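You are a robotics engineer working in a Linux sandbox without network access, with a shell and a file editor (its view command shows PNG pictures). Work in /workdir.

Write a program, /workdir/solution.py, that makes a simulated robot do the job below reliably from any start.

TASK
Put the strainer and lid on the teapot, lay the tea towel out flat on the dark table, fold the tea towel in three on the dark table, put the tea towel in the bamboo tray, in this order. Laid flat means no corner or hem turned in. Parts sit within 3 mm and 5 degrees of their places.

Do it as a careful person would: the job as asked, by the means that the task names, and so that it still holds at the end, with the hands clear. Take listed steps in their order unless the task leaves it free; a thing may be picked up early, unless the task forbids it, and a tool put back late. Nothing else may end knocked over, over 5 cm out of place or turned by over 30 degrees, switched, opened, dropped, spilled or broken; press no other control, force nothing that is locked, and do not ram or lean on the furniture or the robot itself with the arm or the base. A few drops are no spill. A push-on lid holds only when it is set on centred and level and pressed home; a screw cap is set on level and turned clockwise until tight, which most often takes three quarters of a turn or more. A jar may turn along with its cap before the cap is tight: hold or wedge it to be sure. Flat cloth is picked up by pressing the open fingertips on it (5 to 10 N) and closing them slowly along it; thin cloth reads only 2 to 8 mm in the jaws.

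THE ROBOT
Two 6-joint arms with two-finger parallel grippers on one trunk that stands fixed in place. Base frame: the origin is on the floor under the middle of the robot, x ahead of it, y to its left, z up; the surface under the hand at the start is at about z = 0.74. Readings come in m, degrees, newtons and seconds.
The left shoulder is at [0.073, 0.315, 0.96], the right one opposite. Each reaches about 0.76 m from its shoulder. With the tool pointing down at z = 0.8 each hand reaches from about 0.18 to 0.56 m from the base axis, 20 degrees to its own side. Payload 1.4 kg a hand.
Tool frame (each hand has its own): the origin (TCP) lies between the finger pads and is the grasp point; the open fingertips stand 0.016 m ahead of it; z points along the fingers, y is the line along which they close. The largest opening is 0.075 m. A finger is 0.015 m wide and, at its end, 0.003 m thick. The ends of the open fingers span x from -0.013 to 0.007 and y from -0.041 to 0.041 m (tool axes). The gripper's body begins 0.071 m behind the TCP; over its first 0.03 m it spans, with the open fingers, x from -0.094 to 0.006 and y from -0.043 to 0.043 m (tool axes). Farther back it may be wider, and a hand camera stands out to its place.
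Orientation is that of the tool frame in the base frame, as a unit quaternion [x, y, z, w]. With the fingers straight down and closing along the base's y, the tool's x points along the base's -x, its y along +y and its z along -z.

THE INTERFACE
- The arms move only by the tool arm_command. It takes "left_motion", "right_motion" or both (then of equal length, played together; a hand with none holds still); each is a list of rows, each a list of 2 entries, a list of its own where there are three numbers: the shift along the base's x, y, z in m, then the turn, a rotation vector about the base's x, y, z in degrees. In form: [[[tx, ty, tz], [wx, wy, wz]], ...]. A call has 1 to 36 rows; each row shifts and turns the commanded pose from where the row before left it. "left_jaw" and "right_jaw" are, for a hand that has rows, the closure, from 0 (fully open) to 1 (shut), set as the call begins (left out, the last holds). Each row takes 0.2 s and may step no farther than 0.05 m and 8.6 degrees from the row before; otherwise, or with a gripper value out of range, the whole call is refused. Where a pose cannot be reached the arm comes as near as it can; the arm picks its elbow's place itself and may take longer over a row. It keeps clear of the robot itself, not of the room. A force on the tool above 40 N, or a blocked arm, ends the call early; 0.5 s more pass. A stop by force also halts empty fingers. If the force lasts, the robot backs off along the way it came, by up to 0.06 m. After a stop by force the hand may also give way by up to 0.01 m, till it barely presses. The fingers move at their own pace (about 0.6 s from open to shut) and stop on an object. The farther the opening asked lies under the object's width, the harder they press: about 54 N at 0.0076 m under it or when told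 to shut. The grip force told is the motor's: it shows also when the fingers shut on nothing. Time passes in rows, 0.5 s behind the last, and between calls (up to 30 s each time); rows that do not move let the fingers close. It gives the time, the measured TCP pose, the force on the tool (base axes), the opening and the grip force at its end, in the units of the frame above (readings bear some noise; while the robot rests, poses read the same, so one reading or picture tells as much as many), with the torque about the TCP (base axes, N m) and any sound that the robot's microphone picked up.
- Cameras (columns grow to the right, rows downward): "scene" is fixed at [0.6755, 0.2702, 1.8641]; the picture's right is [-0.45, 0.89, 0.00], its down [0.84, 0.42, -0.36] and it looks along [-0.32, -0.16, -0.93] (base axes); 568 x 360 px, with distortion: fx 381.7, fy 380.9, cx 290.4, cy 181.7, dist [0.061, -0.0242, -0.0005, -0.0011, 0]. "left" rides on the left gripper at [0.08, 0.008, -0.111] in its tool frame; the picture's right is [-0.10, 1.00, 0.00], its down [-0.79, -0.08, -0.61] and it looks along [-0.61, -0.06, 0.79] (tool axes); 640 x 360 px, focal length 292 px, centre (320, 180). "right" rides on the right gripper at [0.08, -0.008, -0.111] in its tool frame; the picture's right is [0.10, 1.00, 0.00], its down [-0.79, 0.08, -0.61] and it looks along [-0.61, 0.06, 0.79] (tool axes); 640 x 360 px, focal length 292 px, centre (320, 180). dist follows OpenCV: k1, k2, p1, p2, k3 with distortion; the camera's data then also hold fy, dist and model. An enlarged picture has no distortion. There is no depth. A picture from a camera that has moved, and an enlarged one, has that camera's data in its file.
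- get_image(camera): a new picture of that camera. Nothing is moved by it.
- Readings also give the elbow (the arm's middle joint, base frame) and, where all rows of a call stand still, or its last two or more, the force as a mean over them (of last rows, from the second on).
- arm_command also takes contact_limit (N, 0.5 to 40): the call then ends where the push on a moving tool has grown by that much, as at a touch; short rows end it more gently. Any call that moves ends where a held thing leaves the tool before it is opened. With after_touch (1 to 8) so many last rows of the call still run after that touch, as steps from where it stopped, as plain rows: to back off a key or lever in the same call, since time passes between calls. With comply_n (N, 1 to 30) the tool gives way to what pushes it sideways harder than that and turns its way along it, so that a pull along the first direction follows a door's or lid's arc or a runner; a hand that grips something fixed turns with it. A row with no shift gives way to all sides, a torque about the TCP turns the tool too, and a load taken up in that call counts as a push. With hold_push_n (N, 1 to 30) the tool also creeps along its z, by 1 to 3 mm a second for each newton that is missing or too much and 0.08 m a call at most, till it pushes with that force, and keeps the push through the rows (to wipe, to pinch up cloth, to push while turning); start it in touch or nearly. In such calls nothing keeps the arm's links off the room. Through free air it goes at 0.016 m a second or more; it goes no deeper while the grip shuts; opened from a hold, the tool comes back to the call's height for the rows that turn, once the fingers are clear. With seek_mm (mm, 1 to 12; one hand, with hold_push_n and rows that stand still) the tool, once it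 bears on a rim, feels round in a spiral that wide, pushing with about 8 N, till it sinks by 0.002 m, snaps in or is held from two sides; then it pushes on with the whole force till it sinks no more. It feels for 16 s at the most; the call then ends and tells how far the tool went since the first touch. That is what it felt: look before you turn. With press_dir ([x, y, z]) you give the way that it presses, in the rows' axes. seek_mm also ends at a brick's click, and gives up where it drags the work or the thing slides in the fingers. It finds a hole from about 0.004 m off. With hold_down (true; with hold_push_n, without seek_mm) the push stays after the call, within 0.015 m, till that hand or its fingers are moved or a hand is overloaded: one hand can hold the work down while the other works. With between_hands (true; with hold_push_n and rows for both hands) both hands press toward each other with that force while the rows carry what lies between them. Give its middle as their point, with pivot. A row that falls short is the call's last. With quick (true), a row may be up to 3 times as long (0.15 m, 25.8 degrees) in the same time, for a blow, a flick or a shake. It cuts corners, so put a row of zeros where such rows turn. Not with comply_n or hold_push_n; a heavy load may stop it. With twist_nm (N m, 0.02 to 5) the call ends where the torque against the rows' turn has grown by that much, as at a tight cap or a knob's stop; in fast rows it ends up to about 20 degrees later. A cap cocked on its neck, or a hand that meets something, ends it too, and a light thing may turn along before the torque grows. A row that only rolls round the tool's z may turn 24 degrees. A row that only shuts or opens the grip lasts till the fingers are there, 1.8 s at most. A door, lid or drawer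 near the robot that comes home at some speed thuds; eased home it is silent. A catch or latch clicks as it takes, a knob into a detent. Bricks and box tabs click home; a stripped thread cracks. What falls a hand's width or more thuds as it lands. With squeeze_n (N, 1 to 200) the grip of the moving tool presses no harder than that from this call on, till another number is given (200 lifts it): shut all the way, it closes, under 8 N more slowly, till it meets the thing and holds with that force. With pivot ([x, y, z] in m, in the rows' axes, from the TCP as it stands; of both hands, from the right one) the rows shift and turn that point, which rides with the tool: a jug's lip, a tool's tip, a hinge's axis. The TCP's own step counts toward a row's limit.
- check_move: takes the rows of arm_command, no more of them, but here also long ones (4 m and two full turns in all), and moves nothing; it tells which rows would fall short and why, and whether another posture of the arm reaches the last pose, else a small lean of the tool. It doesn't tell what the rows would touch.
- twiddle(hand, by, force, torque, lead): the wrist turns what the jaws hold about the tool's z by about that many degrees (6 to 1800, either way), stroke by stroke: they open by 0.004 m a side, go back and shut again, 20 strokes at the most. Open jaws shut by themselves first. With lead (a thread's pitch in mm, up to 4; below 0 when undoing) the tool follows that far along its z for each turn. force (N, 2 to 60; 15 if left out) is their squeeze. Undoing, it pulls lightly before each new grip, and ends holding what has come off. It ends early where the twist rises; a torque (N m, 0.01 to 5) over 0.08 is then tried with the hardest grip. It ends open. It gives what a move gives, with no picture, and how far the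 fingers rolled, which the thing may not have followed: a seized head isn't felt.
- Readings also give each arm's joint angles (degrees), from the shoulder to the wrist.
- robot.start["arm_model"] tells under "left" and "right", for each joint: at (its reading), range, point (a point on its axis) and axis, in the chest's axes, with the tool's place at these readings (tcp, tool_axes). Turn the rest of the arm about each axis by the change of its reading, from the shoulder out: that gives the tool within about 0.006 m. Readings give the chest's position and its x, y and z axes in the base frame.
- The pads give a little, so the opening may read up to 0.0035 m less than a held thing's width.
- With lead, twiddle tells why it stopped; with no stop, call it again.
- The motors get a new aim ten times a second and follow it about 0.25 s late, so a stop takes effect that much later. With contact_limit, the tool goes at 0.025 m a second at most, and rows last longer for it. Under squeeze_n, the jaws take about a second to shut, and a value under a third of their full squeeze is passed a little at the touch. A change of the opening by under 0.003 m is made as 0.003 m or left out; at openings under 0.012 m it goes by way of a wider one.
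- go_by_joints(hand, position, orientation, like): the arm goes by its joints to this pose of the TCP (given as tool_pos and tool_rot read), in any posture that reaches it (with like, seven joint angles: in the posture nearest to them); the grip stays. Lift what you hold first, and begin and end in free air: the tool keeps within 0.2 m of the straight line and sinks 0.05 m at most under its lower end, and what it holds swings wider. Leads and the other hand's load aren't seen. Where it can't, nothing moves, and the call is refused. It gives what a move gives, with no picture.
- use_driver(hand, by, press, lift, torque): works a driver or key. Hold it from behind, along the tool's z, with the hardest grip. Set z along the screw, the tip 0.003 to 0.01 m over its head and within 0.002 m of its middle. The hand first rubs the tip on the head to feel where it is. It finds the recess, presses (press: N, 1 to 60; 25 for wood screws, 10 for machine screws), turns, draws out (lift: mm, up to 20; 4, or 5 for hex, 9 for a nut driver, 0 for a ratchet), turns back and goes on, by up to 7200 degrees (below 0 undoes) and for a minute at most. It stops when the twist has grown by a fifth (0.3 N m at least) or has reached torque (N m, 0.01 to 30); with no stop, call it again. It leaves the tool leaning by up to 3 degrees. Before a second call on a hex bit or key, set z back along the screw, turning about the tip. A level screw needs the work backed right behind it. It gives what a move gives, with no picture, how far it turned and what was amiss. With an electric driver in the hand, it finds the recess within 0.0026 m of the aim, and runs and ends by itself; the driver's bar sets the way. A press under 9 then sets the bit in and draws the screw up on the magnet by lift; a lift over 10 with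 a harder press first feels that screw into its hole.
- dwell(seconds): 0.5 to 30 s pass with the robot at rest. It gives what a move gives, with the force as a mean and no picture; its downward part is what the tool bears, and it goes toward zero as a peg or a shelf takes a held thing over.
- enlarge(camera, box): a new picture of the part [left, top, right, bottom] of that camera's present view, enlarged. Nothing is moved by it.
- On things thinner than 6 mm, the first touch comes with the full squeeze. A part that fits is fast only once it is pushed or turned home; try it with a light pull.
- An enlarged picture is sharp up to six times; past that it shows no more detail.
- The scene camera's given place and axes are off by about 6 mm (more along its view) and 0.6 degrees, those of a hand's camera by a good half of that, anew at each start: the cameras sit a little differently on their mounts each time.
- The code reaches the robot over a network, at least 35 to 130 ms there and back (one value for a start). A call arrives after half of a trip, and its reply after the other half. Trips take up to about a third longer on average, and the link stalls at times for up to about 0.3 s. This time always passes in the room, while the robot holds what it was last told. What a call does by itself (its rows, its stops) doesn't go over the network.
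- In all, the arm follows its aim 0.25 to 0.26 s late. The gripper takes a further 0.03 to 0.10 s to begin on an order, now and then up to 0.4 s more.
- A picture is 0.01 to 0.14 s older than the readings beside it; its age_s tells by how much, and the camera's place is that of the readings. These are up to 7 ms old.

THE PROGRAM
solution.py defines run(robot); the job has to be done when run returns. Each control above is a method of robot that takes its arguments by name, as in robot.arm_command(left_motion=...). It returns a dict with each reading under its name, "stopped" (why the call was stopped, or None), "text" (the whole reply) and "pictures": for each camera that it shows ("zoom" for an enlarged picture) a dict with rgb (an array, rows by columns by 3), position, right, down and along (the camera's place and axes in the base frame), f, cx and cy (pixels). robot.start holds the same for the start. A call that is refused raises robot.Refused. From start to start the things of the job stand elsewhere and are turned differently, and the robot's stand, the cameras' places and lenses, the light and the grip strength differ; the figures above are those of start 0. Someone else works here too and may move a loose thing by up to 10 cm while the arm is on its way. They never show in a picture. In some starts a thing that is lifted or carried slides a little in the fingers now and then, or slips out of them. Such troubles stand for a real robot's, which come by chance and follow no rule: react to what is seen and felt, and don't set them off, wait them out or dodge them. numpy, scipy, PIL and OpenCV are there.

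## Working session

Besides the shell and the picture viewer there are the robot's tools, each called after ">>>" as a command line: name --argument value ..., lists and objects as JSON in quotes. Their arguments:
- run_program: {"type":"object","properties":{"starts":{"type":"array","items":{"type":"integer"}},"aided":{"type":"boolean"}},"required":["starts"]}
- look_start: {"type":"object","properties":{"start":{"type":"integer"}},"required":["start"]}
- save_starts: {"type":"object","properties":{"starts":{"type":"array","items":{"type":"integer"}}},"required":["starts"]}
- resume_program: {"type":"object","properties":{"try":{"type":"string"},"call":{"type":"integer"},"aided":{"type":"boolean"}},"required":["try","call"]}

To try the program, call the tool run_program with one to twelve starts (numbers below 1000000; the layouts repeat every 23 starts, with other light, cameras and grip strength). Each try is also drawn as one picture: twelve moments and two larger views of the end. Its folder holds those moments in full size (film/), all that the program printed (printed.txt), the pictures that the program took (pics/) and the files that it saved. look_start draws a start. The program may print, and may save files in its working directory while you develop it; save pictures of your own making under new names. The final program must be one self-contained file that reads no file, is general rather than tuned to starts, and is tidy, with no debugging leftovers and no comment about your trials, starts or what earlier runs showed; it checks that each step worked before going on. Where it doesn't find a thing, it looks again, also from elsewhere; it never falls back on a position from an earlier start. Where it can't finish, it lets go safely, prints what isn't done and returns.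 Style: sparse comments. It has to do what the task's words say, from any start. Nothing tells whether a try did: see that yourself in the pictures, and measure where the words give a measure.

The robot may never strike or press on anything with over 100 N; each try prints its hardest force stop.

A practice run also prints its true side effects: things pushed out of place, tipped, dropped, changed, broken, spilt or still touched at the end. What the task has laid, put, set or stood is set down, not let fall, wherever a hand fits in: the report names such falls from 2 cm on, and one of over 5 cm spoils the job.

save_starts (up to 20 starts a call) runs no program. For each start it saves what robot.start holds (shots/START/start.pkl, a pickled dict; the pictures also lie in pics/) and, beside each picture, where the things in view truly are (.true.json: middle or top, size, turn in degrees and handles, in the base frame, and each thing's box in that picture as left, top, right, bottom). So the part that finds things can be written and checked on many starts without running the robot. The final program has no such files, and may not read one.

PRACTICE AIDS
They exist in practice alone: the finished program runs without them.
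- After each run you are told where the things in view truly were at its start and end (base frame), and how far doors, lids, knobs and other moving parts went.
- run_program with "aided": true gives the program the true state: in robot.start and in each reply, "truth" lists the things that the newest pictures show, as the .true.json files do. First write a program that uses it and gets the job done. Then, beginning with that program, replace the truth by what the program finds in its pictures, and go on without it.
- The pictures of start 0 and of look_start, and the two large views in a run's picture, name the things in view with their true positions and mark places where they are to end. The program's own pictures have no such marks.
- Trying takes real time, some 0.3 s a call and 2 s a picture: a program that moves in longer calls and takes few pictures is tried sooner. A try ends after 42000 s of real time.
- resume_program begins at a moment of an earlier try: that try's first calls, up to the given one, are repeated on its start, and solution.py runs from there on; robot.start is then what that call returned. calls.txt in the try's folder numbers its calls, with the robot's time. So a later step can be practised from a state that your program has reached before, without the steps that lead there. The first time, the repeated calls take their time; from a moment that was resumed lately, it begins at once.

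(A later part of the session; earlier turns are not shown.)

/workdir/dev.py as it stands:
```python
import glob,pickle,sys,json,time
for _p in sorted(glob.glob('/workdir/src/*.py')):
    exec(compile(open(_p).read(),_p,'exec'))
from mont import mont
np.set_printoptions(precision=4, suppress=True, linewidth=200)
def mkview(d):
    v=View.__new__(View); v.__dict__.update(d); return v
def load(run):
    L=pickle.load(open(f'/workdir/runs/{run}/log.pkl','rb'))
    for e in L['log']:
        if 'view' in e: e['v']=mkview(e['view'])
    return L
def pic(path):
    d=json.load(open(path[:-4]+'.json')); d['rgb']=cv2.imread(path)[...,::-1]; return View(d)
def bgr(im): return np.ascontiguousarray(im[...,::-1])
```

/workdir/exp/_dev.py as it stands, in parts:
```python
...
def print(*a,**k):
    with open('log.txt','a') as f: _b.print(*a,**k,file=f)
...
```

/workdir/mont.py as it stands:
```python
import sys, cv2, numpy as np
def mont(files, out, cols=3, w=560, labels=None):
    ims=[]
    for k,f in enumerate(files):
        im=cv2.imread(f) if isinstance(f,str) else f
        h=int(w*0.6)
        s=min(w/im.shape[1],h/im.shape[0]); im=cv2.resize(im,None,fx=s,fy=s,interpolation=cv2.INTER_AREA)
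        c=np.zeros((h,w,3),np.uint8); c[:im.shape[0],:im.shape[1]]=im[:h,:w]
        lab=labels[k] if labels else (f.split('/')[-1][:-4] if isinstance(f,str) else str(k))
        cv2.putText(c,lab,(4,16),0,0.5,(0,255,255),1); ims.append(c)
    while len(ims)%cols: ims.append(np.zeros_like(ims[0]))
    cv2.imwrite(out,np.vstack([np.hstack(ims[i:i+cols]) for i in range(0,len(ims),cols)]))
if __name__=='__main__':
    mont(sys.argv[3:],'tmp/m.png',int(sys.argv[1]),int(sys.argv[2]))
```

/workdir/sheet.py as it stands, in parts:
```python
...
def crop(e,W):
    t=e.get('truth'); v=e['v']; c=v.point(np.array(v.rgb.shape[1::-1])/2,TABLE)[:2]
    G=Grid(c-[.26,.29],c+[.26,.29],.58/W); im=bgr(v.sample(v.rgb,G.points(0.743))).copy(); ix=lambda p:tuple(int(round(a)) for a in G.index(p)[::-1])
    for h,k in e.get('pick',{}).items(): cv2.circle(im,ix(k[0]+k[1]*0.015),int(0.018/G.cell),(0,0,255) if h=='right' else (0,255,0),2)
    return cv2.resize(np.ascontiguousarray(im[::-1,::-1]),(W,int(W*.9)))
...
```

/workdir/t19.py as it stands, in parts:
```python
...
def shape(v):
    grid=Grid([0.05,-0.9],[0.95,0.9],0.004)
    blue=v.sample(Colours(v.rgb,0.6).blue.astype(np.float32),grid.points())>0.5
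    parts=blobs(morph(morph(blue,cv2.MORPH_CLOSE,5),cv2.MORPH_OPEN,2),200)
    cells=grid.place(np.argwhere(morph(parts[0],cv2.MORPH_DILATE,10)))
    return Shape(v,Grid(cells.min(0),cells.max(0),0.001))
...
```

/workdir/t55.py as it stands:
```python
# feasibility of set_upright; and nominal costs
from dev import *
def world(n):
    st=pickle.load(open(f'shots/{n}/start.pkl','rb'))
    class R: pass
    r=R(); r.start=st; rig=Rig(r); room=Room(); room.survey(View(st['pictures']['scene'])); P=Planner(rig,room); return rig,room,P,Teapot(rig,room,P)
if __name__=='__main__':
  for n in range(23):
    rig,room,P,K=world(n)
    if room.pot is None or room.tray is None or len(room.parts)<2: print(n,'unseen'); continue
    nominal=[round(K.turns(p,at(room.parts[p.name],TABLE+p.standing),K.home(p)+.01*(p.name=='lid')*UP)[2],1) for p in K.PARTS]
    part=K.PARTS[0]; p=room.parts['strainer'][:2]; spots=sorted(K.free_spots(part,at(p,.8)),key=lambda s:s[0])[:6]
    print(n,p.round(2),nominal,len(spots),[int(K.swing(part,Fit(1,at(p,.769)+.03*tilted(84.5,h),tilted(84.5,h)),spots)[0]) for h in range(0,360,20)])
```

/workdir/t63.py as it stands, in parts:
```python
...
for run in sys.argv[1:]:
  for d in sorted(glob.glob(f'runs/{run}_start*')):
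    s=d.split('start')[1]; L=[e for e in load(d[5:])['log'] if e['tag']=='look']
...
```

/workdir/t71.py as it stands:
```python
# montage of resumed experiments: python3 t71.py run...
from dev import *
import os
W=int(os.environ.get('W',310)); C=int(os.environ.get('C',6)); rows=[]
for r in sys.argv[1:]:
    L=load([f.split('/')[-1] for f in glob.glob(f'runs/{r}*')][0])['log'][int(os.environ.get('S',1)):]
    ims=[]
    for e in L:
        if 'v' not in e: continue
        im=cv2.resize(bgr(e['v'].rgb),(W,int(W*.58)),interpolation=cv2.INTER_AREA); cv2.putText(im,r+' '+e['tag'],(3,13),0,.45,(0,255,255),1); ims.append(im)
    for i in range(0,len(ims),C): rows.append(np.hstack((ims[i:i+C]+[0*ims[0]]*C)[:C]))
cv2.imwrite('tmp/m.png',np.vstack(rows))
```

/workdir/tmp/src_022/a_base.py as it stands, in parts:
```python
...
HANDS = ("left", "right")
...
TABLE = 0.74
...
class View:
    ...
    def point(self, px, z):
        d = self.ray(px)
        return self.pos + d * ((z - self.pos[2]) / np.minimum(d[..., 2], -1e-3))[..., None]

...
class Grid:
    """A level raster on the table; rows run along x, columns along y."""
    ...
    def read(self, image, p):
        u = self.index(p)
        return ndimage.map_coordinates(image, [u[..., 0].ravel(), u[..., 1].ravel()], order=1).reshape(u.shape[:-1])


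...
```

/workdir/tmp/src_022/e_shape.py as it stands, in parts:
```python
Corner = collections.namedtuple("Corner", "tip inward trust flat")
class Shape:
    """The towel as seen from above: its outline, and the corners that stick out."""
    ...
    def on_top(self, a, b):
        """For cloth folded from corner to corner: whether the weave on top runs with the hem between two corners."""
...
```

View /workdir/tmp/m.png

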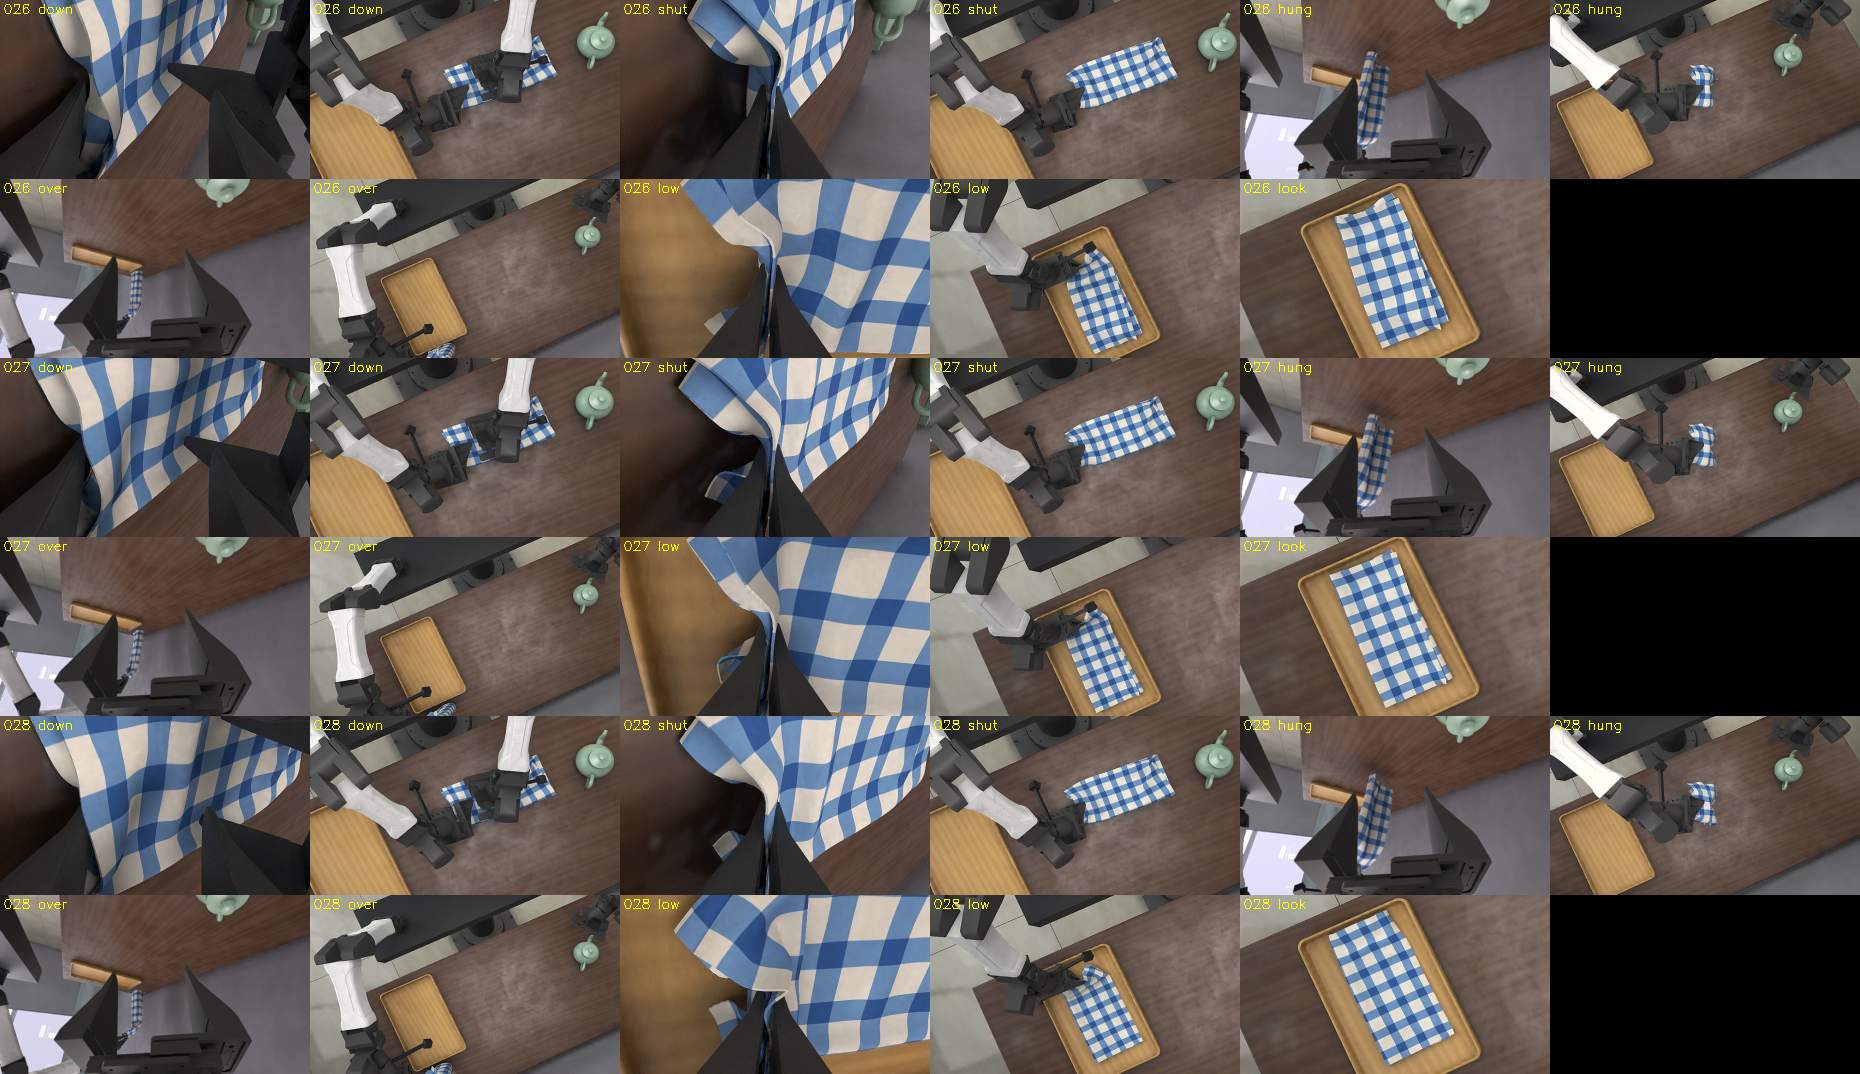

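```bash
cd /workdir
awk '$1>=176 && $1<=200' runs/022_start309/moves.txt | cut -c1-270; grep -A9 'LOOK [456] ' runs/022_start309/log.txt | cut -c1-200; W=200 C=9 python3 sheet.py 022 299 301 303 306 307 309
```

```text
176 t=239 n=19 | l tip=[ 0.367 -0.169  0.857] lag=[ 0. -2.  1.] z=[-0.3 -0.5 -0.8] F=[-12.   8.  -1.] w=37.5/0 | r tip=[ 0.603 -0.287  0.848] lag=[ 5.  2. 12.] z=[ 0.2  0.6 -0.8] F=[-2.  0. -0.] w=37.5/0 
179 t=242 n=3 | l tip=[ 0.368 -0.171  0.766] lag=[-0.  0. -6.] z=[-0.3 -0.5 -0.8] F=[-5.  2.  1.] w=37.5/0 | r tip=[ 0.612 -0.284  0.775] lag=[ -3.  -1. -13.] z=[ 0.2  0.6 -0.8] F=[ 0. -1. -2.] w=37.5/0 
180 t=244 n=10 | l tip=[ 0.37  -0.175  0.748] lag=[-13.  17. -47.] z=[-0.3 -0.6 -0.8] F=[ 8. -5. 10.] w=37.5/0 | r tip=[ 0.613 -0.284  0.745] lag=[-21.  -3. -38.] z=[ 0.3  0.6 -0.7] F=[ 2. -2. 10.] w=37.5/1 
181 t=245 n=2 | l tip=[ 0.373 -0.177  0.748] lag=[-15.  19. -47.] z=[-0.3 -0.6 -0.8] F=[ 3. -2. 11.] w=0.0/48 | r tip=[ 0.604 -0.281  0.743] lag=[-12.  -5. -37.] z=[ 0.2  0.6 -0.7] F=[-3. -1. 10.] w=2.0/57 
182 t=246 n=2 | l tip=[ 0.371 -0.177  0.756] lag=[1. 0. 5.] z=[-0.3 -0.6 -0.8] F=[-6.  3.  1.] w=0.0/48 
183 t=248 n=1 | l tip=[ 0.37  -0.17   0.759] lag=[-1. -1.  2.] z=[-0.3 -0.5 -0.8] F=[ 2.  0. -1.] w=38.1/0 
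184 t=250 n=8 | l tip=[ 0.375 -0.176  0.746] lag=[-15.  18. -44.] z=[-0.3 -0.6 -0.8] F=[-3.  2. 12.] w=37.8/0 
185 t=256 n=2 | l tip=[ 0.373 -0.175  0.746] lag=[-13.  18. -45.] z=[-0.3 -0.6 -0.8] F=[ 1. -0. 10.] w=4.8/6 
186 t=261 n=18 | l tip=[0.387 0.103 1.173] lag=[2. 2. 5.] z=[ 0.4 -0.6 -0.7] F=[ 1.  0. -1.] w=0.0/51 | r tip=[ 0.394 -0.13   1.177] lag=[-6. -6.  3.] z=[ 0.8  0.4 -0.5] F=[-3. -1. -5.] w=2.0/57 
187 t=264 n=13 | l tip=[0.287 0.233 1.107] lag=[ -86.  290. -132.] z=[ 0.5 -0.5 -0.7] F=[-1. -1.  1.] w=0.0/51 STOP stopped in row 9 (left hand): the force on the tool passed its limit at 46 N (the readings are from after the stop); the commanded pose is now the measure
188 t=266 n=6 | r tip=[0.298 0.148 1.19 ] lag=[  37. -102.    1.] z=[ 0.1  0.9 -0.3] F=[-4. -3. -5.] w=2.0/57 
189 t=267 n=3 | r tip=[0.301 0.199 1.237] lag=[  35. -103.    3.] z=[-0.1  1.  -0.2] F=[ -8.  -9. -10.] w=1.7/57 
191 t=269 n=22 | r tip=[0.296 0.208 1.233] lag=[  33. -599. -471.] z=[-0.2  1.  -0.2] F=[2. 4. 2.] w=1.7/57  !!right hand out of reach, approached as far as the arm can: row 1 (row 1: the arm is stretched; short by 0.004 m and 2.0 degrees)
192 t=272 n=20 | r tip=[ 0.319 -0.061  1.03 ] lag=[  16. -331. -271.] z=[-0.   1.  -0.3] F=[-6.  4. -2.] w=1.7/57 STOP stopped in row 14 (right hand): the force on the tool passed its limit at 47 N (the readings are from after the stop); the commanded pose is now the me
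193 t=274 n=11 | r tip=[ 0.307 -0.094  1.027] lag=[  27. -298. -266.] z=[-0.   1.  -0.2] F=[-5.  5.  1.] w=1.7/57 STOP stopped in row 5 (right hand): the force on the tool passed its limit at 51 N (the readings are from after the stop); the commanded pose is now the mea
194 t=276 n=13 | r tip=[ 0.289 -0.14   1.082] lag=[  67. -168. -309.] z=[ 0.1  1.  -0.1] F=[-1.  2.  2.] w=1.7/58 STOP stopped in row 6 (left hand): the force on the tool passed its limit at 49 N (the readings are from after the stop); the commanded pose is now the meas
195 t=277 n=1 | r tip=[ 0.302 -0.149  1.067] lag=[-13.   9.  14.] z=[ 0.1  1.  -0.2] F=[0. 0. 1.] w=52.9/0 
196 t=278 n=2 | r tip=[ 0.3   -0.182  1.086] lag=[-1. -2.  4.] z=[ 0.2  1.  -0.2] F=[ 4. -3.  1.] w=52.9/0 
197 t=280 n=22 | l tip=[0.168 0.103 1.113] lag=[  25.  410. -142.] z=[-0.  -0.7 -0.8] F=[ 1. -1.  2.] w=0.0/50 | r tip=[ 0.275 -0.259  1.06 ] lag=[ -80. -265.  -81.] z=[ 0.4  0.6 -0.6] F=[ 3. -2.  1.] w=52.9/0  !!left hand out of reach, approached as far as the arm can:
200 t=284 n=13 | r tip=[0.262 0.067 0.86 ] lag=[-1.  3.  0.] z=[-0.  0. -1.] F=[ 4.  4. -0.] w=37.8/0 
LOOK 4 t=280 real=3014 call=199 area=0.016 box=[0.192 0.157] faults=None 
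    truth [[0.243, 0.058, 0.816], [0.169, 0.098, 0.702], [0.183, 0.113, 0.857], [0.187, 0.155, 1.109]] open 0.12 top 1.139
   choose -> {'r': (array([0.28, 0.07]), 0.1, False)} t 280.1
    SHUT r z=0.741 F=7 lean=1 open=38 w=0.0 (15, 90, 0.5, False)
    SHUT r z=0.742 F=8 lean=14 open=45 w=0.0 (27, 90, 0.4, False)
    SHUT r z=0.741 F=7 lean=2 open=38 w=0.0 (12, 0, 0.5, False)
    SHUT r z=0.741 F=8 lean=2 open=53 w=0.0 (20, 60, 0.3, False)
LOOK 5 t=315 real=3459 call=221 area=0.020 box=[0.195 0.188] faults=None 
    truth [[0.251, 0.188, 0.801], [0.161, 0.198, 0.693], [0.178, 0.208, 0.846], [0.195, 0.222, 1.094]] open 0.13 top 1.128
   choose -> {'l': (array([0.28, 0.22]), 0.1, False)} t 314.8
    SHUT l z=0.742 F=16 lean=0 open=37 w=2.2 (15, 90, 0.5, False)
   lay MISHAP t 333.3
   trail_out MISHAP t 333.3
   put_down -> None t 339.1
LOOK 6 t=343 real=3744 call=236 area=0.018 box=[0.167 0.149] faults=None 
    truth [[0.357, 0.085, 0.79], [0.284, 0.073, 0.741], [0.194, 0.108, 0.741], [0.289, 0.168, 0.743]] open 0.15 top 0.804
   choose -> {'r': (array([0.35, 0.08]), 0.1, False)} t 343.4
    SHUT r z=0.746 F=10 lean=4 open=37 w=3.1 (15, 90, 0.5, False)
   lay -> None t 367.9
   trail_out -> None t 367.9
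LOOK 7 t=372 real=4020 call=250 area=0.032 box=[0.253 0.185] faults=None 
    truth [[0.307, -0.402, 0.759], [0.329, -0.297, 0.741], [0.356, -0.242, 0.741], [0.455, -0.342, 0.754]] open 0.25 top 0.803
   choose -> {'r': (array([ 0.37, -0.15]), 0.14, False)} t 372.4
    SHUT r z=0.741 F=11 lean=1 open=38 w=3.1 (15, 90, 0.5, False)
```

View /workdir/tmp/m.png

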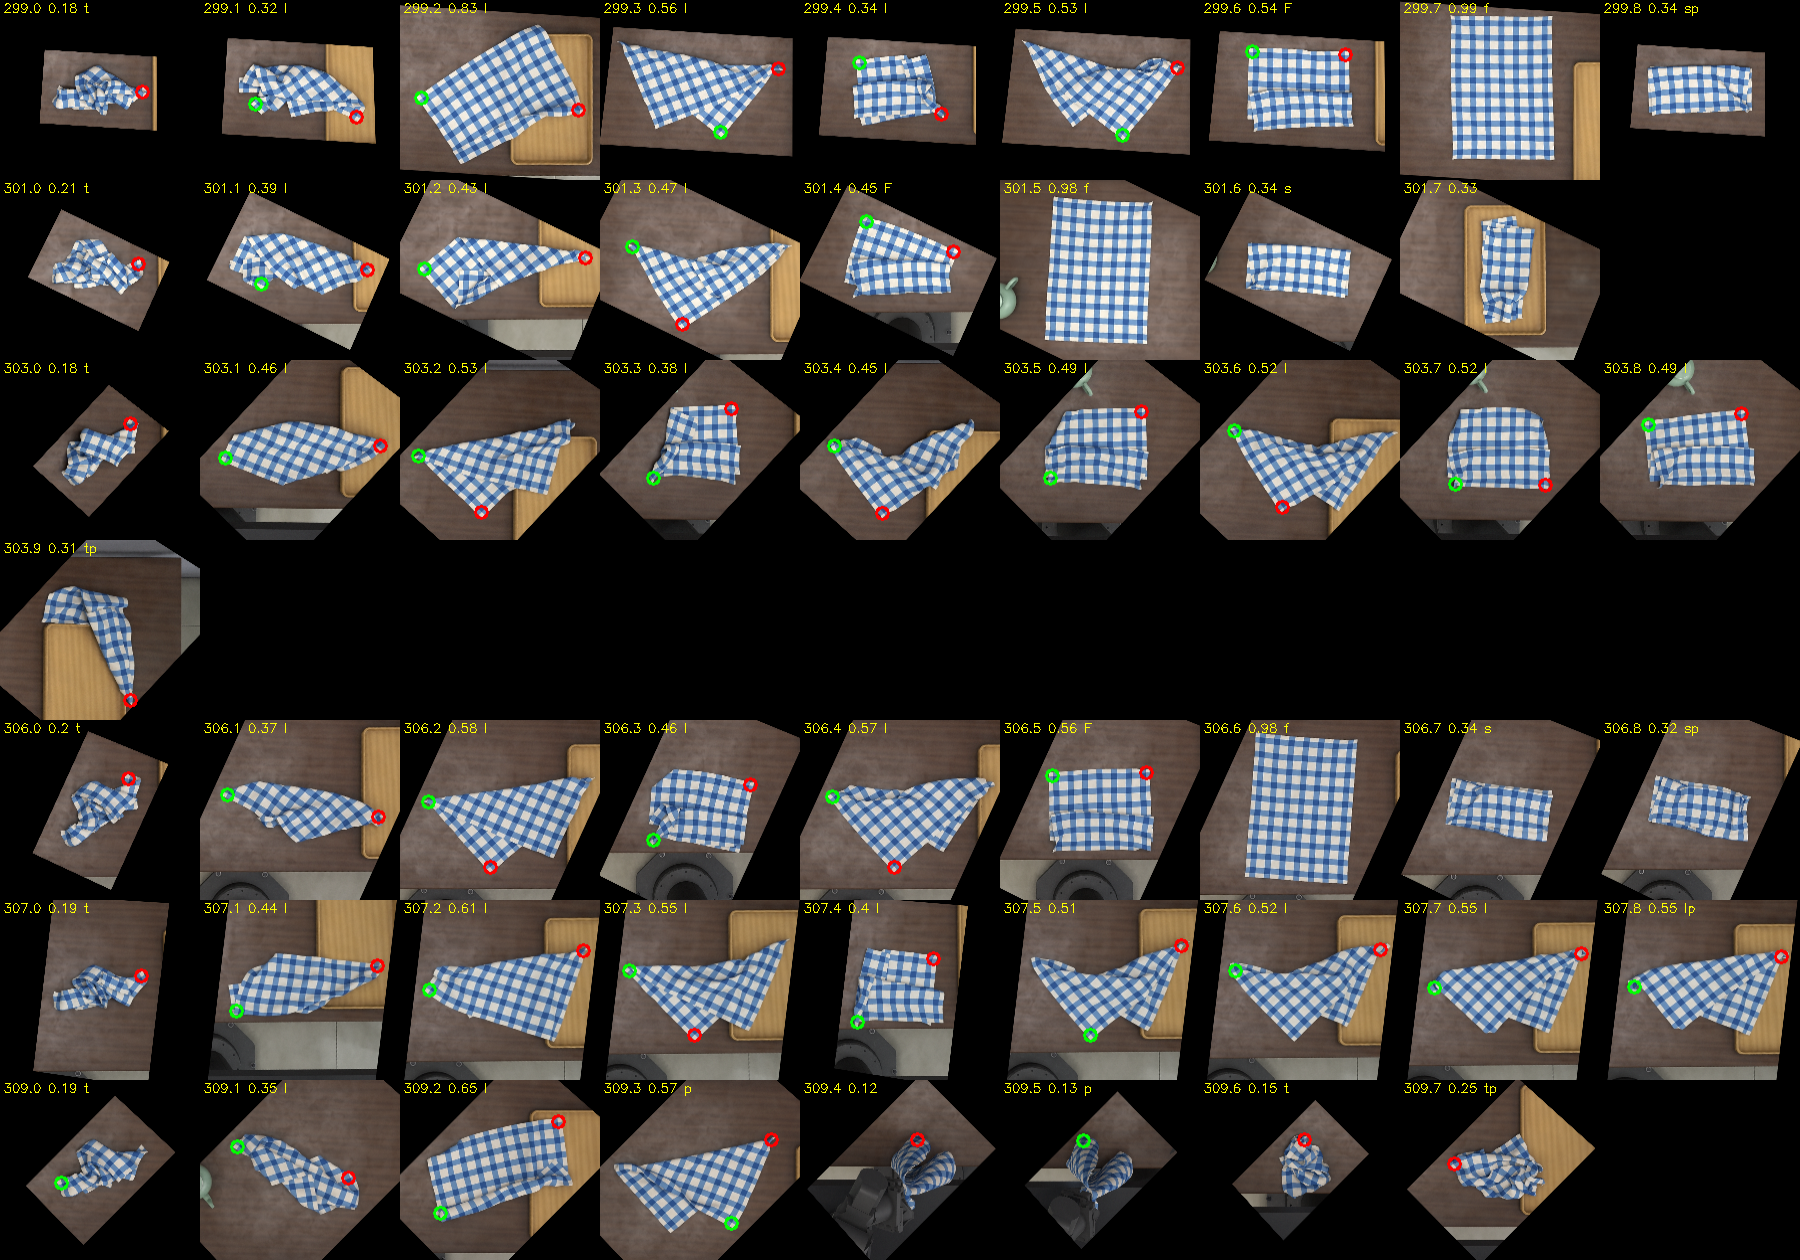

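```bash
cd /workdir
cat > t72.py <<'E'
# all lay_end steps: before / hung / after
from dev import *
import os,re
from sheet import crop
W=int(os.environ.get('W',200)); cells=[]
for run in sys.argv[1:]:
  for d in sorted(glob.glob(f'runs/{run}_start*')):
    L=load(d[5:])['log']; idx=[i for i,e in enumerate(L) if e['tag']=='look']; txt=re.split(r'LOOK \d+ ',open(d+'/log.txt').read())[1:]
    for n,i in enumerate(idx[:-1]):
        e=L[i]
        if 'lay_end' not in e.get('did',''): continue
        v=e['v']; c=v.point(np.array(v.rgb.shape[1::-1])/2,TABLE)[:2]; s=Shape(v,Grid(c-.35,c+.35,.001)); a,b=[Corner(*e['pick'][h]) for h in HANDS]
        top=s.on_top(a,b) if a.flat!=b.flat else None
        ws=re.findall(r'SHUT (\w) .* w=([\d.]+) \((\d+), (\d+)',txt[n]); sp=re.findall(r'stretch -> ([\d.]+)',txt[n])
        tag=f"{d[-3:]}.{n} {'TOP' if top else '-' if top is None else 'bot'} s{e.get('variant',{}).get('slant','-')}"
        print(tag,'flat',int(a.flat),int(b.flat),[f'{h}{w}' for h,w,_,_ in ws],sp)
        hung=[x for x in L[i:idx[n+1]] if x['tag']=='~hung'][0]
        im=np.hstack([crop(e,W),cv2.resize(bgr(hung['v'].rgb),(int(W*1.2),int(W*.9)),interpolation=cv2.INTER_AREA),crop({k:v for k,v in L[idx[n+1]].items() if k!='pick'},W)])
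        cv2.putText(im,tag,(3,13),0,.5,(0,255,255),1); cells.append(im)
cells+=[0*cells[0]]*(-len(cells)%3)
cv2.imwrite('tmp/m.png',np.vstack([np.hstack(cells[i:i+3]) for i in range(0,len(cells),3)]))
E
python3 t72.py 022
```

```text
299.3 bot s1 flat 1 0 ['l1.6', 'r2.2'] ['0.258']
299.5 TOP s0 flat 1 0 ['l1.6', 'r1.9'] ['0.27']
301.3 TOP s1 flat 0 1 ['l2.0', 'r2.0'] ['0.265']
303.2 bot s0 flat 0 1 ['l2.1', 'r0.5', 'r2.4'] ['0.238']
303.4 bot s0 flat 0 1 ['l1.9', 'r0.3', 'r2.6'] ['0.231']
303.6 bot s0 flat 0 1 ['l2.2', 'r2.9'] ['0.257']
303.7 TOP s0 flat 0 1 ['l2.2', 'r1.4'] ['0.262']
306.2 bot s1 flat 0 1 ['l1.6', 'r2.2'] ['0.27']
306.4 - s- flat 1 1 ['l1.6', 'r2.2'] ['0.269']
307.3 bot s1 flat 0 1 ['l2.2', 'r1.6'] ['0.266']
311.2 - s- flat 1 1 ['l0.0', 'r2.0', 'l1.2', 'l0.6', 'l1.7'] ['0.26']
312.2 TOP s1 flat 0 1 ['l2.3', 'r0.6', 'r1.7'] ['0.242']
318.6 TOP s1 flat 0 1 ['l1.2', 'r2.4', 'l1.8'] ['0.234']
320.2 bot s1 flat 0 1 ['l0.0', 'r2.2', 'l2.5'] ['0.248']
320.4 TOP s0 flat 0 1 ['l1.5', 'r2.0'] ['0.263']
```

View /workdir/tmp/m.png

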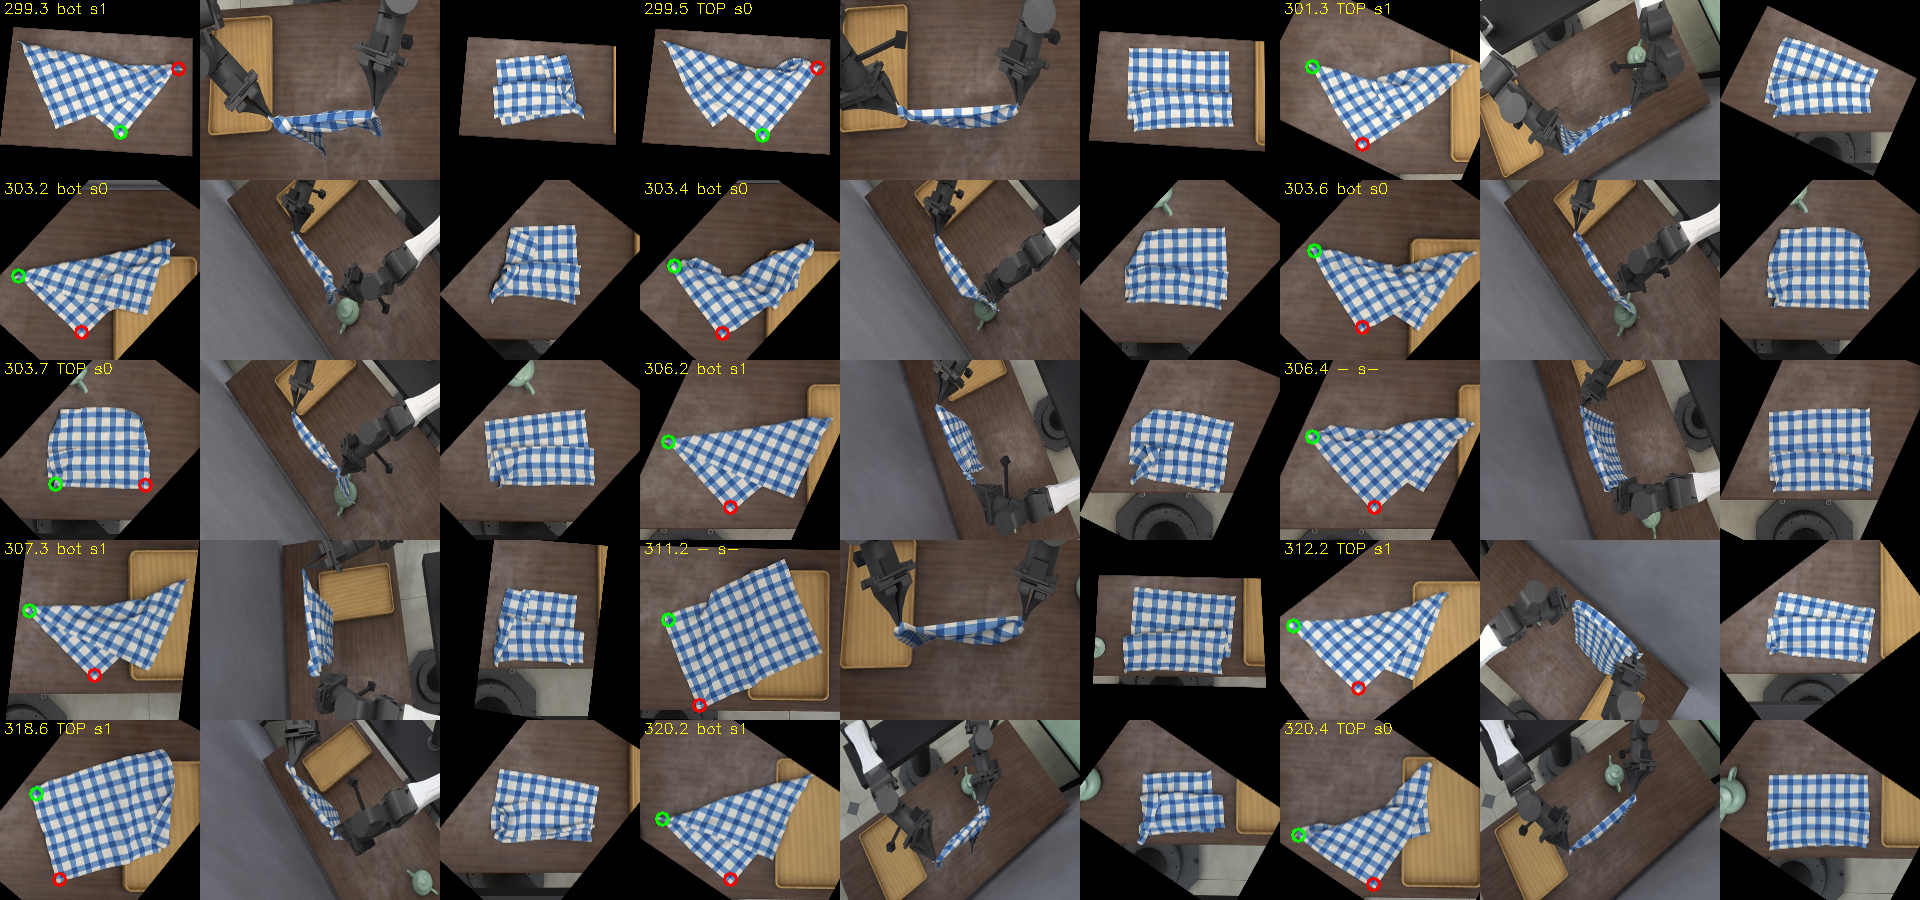

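```bash
cd /workdir; cat t57.py; python3 t57.py 022 313.2 313.7 319.2 319.5 307.6 303.2 306.2 320.2 2>&1 | cut -c1-190
```

```text
# scores of the options: python3 t57.py RUN start.look ...
from dev import *
for a in sys.argv[2:]:
    s,i=a.split('.'); L=load(f'{sys.argv[1]}_start{s}'); start=dict(L['start']); start['pictures']={}
    class R: pass
    r=R(); r.start=start; rig=Rig(r); e=[e for e in L['log'] if e['tag']=='look'][int(i)]
    room=Room(); room.__dict__.update(e['room']); T=Towel(rig,room,Planner(rig,room)); v=e['v']
    c=v.point(np.array(v.rgb.shape[1::-1])/2,TABLE)[:2]; sh=Shape(v,Grid(c-.33,c+.33,.001))
    print(a,'near',round(room.near,3),'pot',room.pot.round(2),'tray',room.tray[0].round(2),room.tray[1].round(2),list(room.parts))
    for w,p in sorted(T.options(sh),key=lambda o:-o[0])[:5]:
        print('   %.2f'%w,[(h[0],c.tip.round(2),round(float(c.trust),2),c.flat,round(float(T.access(h,c.tip+.015*c.inward)),1)) for h,c in p.items()],'grip %.1f'%T.planner.grips({h:T.ways(p,h)[0] for h in p})[1])
313.2 near 0.236 pot [0.55 0.21] tray [ 0.45 -0.42] [ 1.   -0.01] []
   0.10 [('l', array([ 0.63, -0.3 ]), 1.0, True, 25.3)] grip 363.0
   0.10 [('r', array([ 0.63, -0.3 ]), 1.0, True, 1.4)] grip 38.3
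   0.08 [('l', array([ 0.41, -0.42]), 0.36, False, 21.1)] grip 254.2
   0.08 [('r', array([ 0.41, -0.42]), 0.36, False, 0.0)] grip 0.1
   0.07 [('l', array([ 0.29, -0.05]), 0.32, False, 0.1)] grip 0.0
313.7 near 0.236 pot [0.55 0.21] tray [ 0.45 -0.42] [ 1.   -0.01] []
   0.78 [('l', array([ 0.35, -0.29]), 1.0, True, 6.7), ('r', array([ 0.6 , -0.42]), 0.8, False, 0.3)] grip 127.7
   0.13 [('l', array([0.52, 0.07]), 0.8, False, 0.2), ('r', array([ 0.6 , -0.42]), 0.8, False, 0.3)] grip 0.6
   0.10 [('l', array([0.52, 0.07]), 0.8, False, 0.2)] grip 0.3
   0.10 [('r', array([0.52, 0.07]), 0.8, False, 1.1)] grip 0.5
   0.10 [('l', array([ 0.6 , -0.42]), 0.8, False, 37.1)] grip 686.7
319.2 near 0.194 pot [0.4  0.03] tray [ 0.42 -0.5 ] [ 1.   -0.03] []
   0.51 [('l', array([ 0.53, -0.04]), 0.91, True, 3.1), ('r', array([ 0.56, -0.51]), 0.8, False, 0.3)] grip 7.1
   0.14 [('l', array([ 0.53, -0.04]), 0.91, True, 3.1), ('r', array([ 0.58, -0.52]), 0.8, False, 0.5)] grip 6.7
   0.14 [('l', array([ 0.53, -0.04]), 0.91, True, 3.1), ('r', array([ 0.59, -0.49]), 0.8, False, 0.4)] grip 5.9
   0.13 [('l', array([ 0.55, -0.05]), 0.8, False, 3.5), ('r', array([ 0.58, -0.52]), 0.8, False, 0.5)] grip 5.1
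   0.13 [('l', array([ 0.55, -0.05]), 0.8, False, 3.5), ('r', array([ 0.59, -0.49]), 0.8, False, 0.4)] grip 4.3
319.5 near 0.194 pot [0.4  0.03] tray [ 0.42 -0.5 ] [ 1. -0.] []
   0.24 [('l', array([ 0.45, -0.19]), 1.0, True, 3.9), ('r', array([ 0.47, -0.44]), 0.22, False, 0.0)] grip 4.1
   0.16 [('l', array([ 0.28, -0.17]), 1.0, True, 0.2), ('r', array([ 0.47, -0.44]), 0.22, False, 0.0)] grip 0.3
   0.14 [('l', array([ 0.28, -0.17]), 1.0, True, 0.2)] grip 0.2
   0.14 [('r', array([ 0.28, -0.17]), 1.0, True, 0.0)] grip 0.0
   0.12 [('l', array([ 0.45, -0.19]), 1.0, True, 3.9)] grip 4.0
307.6 near 0.28 pot [0.54 0.23] tray [ 0.5  -0.35] [ 1. -0.] []
   1.56 [('l', array([0.52, 0.07]), 0.8, False, 0.2), ('r', array([ 0.33, -0.12]), 1.0, True, 0.0)] grip 1.0
   0.64 [('l', array([0.55, 0.07]), 0.8, True, 0.3), ('r', array([ 0.33, -0.12]), 1.0, True, 0.0)] grip 5.0
   0.60 [('l', array([ 0.33, -0.12]), 1.0, True, 0.1), ('r', array([ 0.6 , -0.39]), 0.8, False, 0.3)] grip 0.6
   0.60 [('l', array([ 0.33, -0.12]), 1.0, True, 0.1), ('r', array([ 0.58, -0.38]), 0.8, False, 0.2)] grip 0.4
   0.39 [('l', array([0.52, 0.07]), 0.8, False, 0.2), ('r', array([ 0.58, -0.38]), 0.8, False, 0.2)] grip 1.2
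303.2 near 0.168 pot [0.61 0.14] tray [ 0.39 -0.37] [ 1.   -0.01] []
   0.78 [('l', array([0.51, 0.03]), 0.8, False, 0.3), ('r', array([ 0.34, -0.17]), 1.0, True, 0.0)] grip 0.5
   0.45 [('l', array([0.51, 0.03]), 0.8, False, 0.3), ('r', array([ 0.56, -0.42]), 0.8, False, 0.6)] grip 19.3
   0.13 [('l', array([0.51, 0.03]), 0.8, False, 0.3), ('r', array([ 0.61, -0.44]), 0.8, False, 0.7)] grip 4.3
   0.13 [('l', array([0.51, 0.03]), 0.8, False, 0.3), ('r', array([ 0.62, -0.42]), 0.8, False, 0.7)] grip 0.7
   0.10 [('l', array([0.51, 0.03]), 0.8, False, 0.3)] grip 0.3
306.2 near 0.298 pot [0.59 0.31] tray [ 0.52 -0.42] [ 1. -0.] []
   1.56 [('l', array([ 0.38, -0.27]), 1.0, True, 5.6), ('r', array([ 0.61, -0.38]), 0.8, False, 0.5)] grip 83.9
   0.78 [('l', array([0.55, 0.11]), 0.8, False, 0.2), ('r', array([ 0.34, -0.08]), 1.0, True, 0.0)] grip 0.7
   0.13 [('l', array([0.55, 0.11]), 0.8, False, 0.2), ('r', array([ 0.61, -0.38]), 0.8, False, 0.5)] grip 1.1
   0.10 [('l', array([0.55, 0.11]), 0.8, False, 0.2)] grip 0.6
   0.10 [('r', array([0.55, 0.11]), 0.8, False, 3.5)] grip 1.2
320.2 near 0.294 pot [0.48 0.08] tray [ 0.51 -0.47] [ 1.   -0.01] []
   1.56 [('l', array([ 0.4 , -0.35]), 1.0, True, 14.2), ('r', array([ 0.65, -0.47]), 0.8, False, 2.1)] grip 283.9
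   0.78 [('l', array([ 0.52, -0.01]), 0.8, False, 2.4), ('r', array([ 0.33, -0.23]), 1.0, True, 0.0)] grip 16.4
   0.13 [('l', array([ 0.52, -0.01]), 0.8, False, 2.4), ('r', array([ 0.65, -0.47]), 0.8, False, 2.1)] grip 5.2
   0.10 [('l', array([ 0.65, -0.47]), 0.8, False, 53.3)] grip 1308.3
   0.10 [('r', array([ 0.65, -0.47]), 0.8, False, 2.1)] grip 0.9
```

```bash
cd /workdir; cat t64.py; python3 t64.py 2>&1 | head -30; cat t66.py
```

```text
from t55 import *
import json
def world2(n):
    for m in (n,n+23):
        try: rig,room,P,K=world(m)
        except FileNotFoundError: continue
        if room.pot is not None and room.tray is not None: break
    else:
        rig,room,P,K=world(n); T=json.load(open(glob.glob(f'shots/{n}/pics/*scene.true.json')[0])); T=T if isinstance(T,list) else T.get('things',T)
        for t in T:
            if t['name']=='teapot' and room.pot is None: room.pot=np.array(t['centre'][:2]); room.pot_axis=heading(t['turn'])
    room.lift('lid'); room.lift('strainer'); room.pot_top=TABLE+.115
    return rig,room,P
if __name__=='__main__':
  for n in range(23):
    rig,room,P=world2(n)
    print(n,'near %.3f'%room.near,'ends',room.ends.round(2),'pot',room.pot.round(2),round(bearing(room.pot_axis))%180,'tray',room.tray[0].round(2),round(bearing(room.tray[1])))
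0 near 0.204 ends [-0.6   0.69] pot [0.41 0.51] 64 tray [ 0.43 -0.31] 0
1 near 0.244 ends [-0.75  0.54] pot [0.64 0.13] 165 tray [ 0.47 -0.46] 0
2 near 0.236 ends [-0.7  0.6] pot [0.48 0.33] 137 tray [ 0.46 -0.41] 0
3 near 0.192 ends [-0.74  0.54] pot [0.52 0.14] 26 tray [ 0.41 -0.45] 0
4 near 0.194 ends [-0.64  0.65] pot [0.63 0.16] 34 tray [ 0.41 -0.35] 0
5 near 0.210 ends [-0.67  0.62] pot [0.46 0.32] 103 tray [ 0.43 -0.38] 0
6 near 0.194 ends [-0.74  0.55] pot [0.55 0.25] 68 tray [ 0.41 -0.46] 0
7 near 0.288 ends [-0.69  0.6 ] pot [0.58 0.32] 85 tray [ 0.51 -0.41] 0
8 near 0.298 ends [-0.64  0.64] pot [0.55 0.22] 63 tray [ 0.52 -0.36] 0
9 near 0.242 ends [-0.66  0.64] pot [0.56 0.34] 99 tray [ 0.47 -0.37] 0
10 near 0.190 ends [-0.75  0.54] pot [0.45 0.3 ] 41 tray [ 0.4  -0.46] -1
11 near 0.230 ends [-0.59  0.62] pot [0.39 0.26] 2 tray [ 0.45 -0.3 ] 0
12 near 0.308 ends [-0.59  0.69] pot [0.5 0.4] 11 tray [ 0.53 -0.31] 0
13 near 0.246 ends [-0.58  0.69] pot [0.59 0.3 ] 58 tray [ 0.46 -0.3 ] 0
14 near 0.240 ends [-0.69  0.61] pot [0.56 0.23] 107 tray [ 0.46 -0.4 ] 0
15 near 0.246 ends [-0.79  0.5 ] pot [0.61 0.08] 74 tray [ 0.46 -0.5 ] -1
16 near 0.204 ends [-0.7   0.58] pot [0.53 0.31] 32 tray [ 0.42 -0.42] 0
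17 near 0.276 ends [-0.76  0.54] pot [0.53 0.21] 131 tray [ 0.5  -0.47] 0
18 near 0.304 ends [-0.54  0.68] pot [0.6  0.45] 139 tray [ 0.52 -0.31] 0
19 near 0.194 ends [-0.61  0.66] pot [0.41 0.45] 109 tray [ 0.41 -0.33] 0
20 near 0.196 ends [-0.78  0.51] pot [0.39 0.03] 157 tray [ 0.41 -0.49] 0
21 near 0.296 ends [-0.62  0.55] pot [0.47 0.1 ] 160 tray [ 0.51 -0.46] -1
22 near 0.284 ends [-0.7   0.56] pot [0.56 0.29] 126 tray [ 0.5  -0.42] 0
# kinematics of S (lay_end), far pinch and A (lay_flat) on all layouts
from t12 import *
from t64 import world2
import io,contextlib
def setup(n):
    rig0,room,_=world2(n); start.update(rig0.robot.start); start['stopped']=None; start['text']=''
    f=Fake(); f.arms=rig0.arms; rig=Rig(f); P=Planner(rig,room); T=Towel(rig,room,P); rig.width=lambda h:.002
    W=[]; ac=f.arm_command
    def g(**a):
        P0={h:(np.array(f.st[h+'_tool_pos']),Rotation.from_quat(f.st[h+'_tool_rot']).as_matrix()) for h in HANDS}
        for k in range(len(a.get('left_motion') or a['right_motion'])):
            P0={h:(P0[h][0]+a[h+'_motion'][k][0],turn(a[h+'_motion'][k][1])@P0[h][1]) if h+'_motion' in a else P0[h] for h in HANDS}
            body=[(room.clearance(p+P.BODY[:,:3]@R.T)-P.BODY[:,3]).min() for p,R in P0.values()]
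            W.append((norm(np.subtract(*[p+R@f.arms[h].wrist for h,(p,R) in P0.items()])),min(f.arms[h].margin(*P0[h])[1] for h in HANDS),min(body)))
        return ac(**a)
    f.arm_command=g
    return rig,room,P,T,W
if __name__=='__main__':
  for n in map(int,sys.argv[1:]) if sys.argv[1:] else range(23):
    rig,room,P,T,W=setup(n); out=[]; t0=time.time()
    def snap(t):
        out.append(f"{t} {rig.tip('left')[:2].round(2)} z"+' '.join(str(rig.rot(h)[:,2].round(1)) for h in HANDS)+' in'+' '.join(str((rig.rot(h)@T.grips[h].T@at(T.corners[h].inward,0)).round(1)) for h in HANDS))
    T.snap=snap; T.stretch=lambda:.276; T.variant=lambda n,o:o[-1]
    def take(pick):
        rots,c=P.grips({h:T.ways(pick,h)[0] for h in HANDS}); T.corners=pick
        P.travel({h:(at(pick[h].tip+.015*pick[h].inward,TABLE),rots[h]) for h in HANDS}); T.grips=rots; W.clear()
        return f"grip {c:.1f} "+' '.join('ang%.0f lean%.0f'%(np.degrees(np.arccos(abs(rots[h][:2,1]@pick[h].inward))),np.degrees(np.arccos(-rots[h][2,2]))) for h in HANDS)
    with contextlib.redirect_stdout(io.StringIO()):
        spots,trail=T.interim_plot(.276,0.21,0.025,range(-40,41,8),[((0.21,0.145),(0.21,-0.145))]); c1=T.cost
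        take({h:Corner(spots[h]+.04*trail,unit(trail-SIDE[h]*left_of(trail)),1,h=='left') for h in HANDS}); T.spread(False); w1=np.min(W,0).round(3); n1=len(W)
        g=take({h:Corner(spots[h]+.21*trail,unit(-trail-SIDE[h]*left_of(trail)),1,True) for h in HANDS}); T.spread(True); w2=np.min(W,0).round(3)
        s2,t2=T.flat_plot(.276)
    print(n,f"S {c1:.1f} {spots['left'].round(2)} {bearing(trail):.0f} {w1} n{n1} | {g} | A {T.cost:.1f} {s2['left'].round(2)} {bearing(-t2):.0f} {w2} n{len(W)} cpu{time.time()-t0:.0f}")
    if sys.argv[1:]: print('    '+'\n    '.join(out))
```

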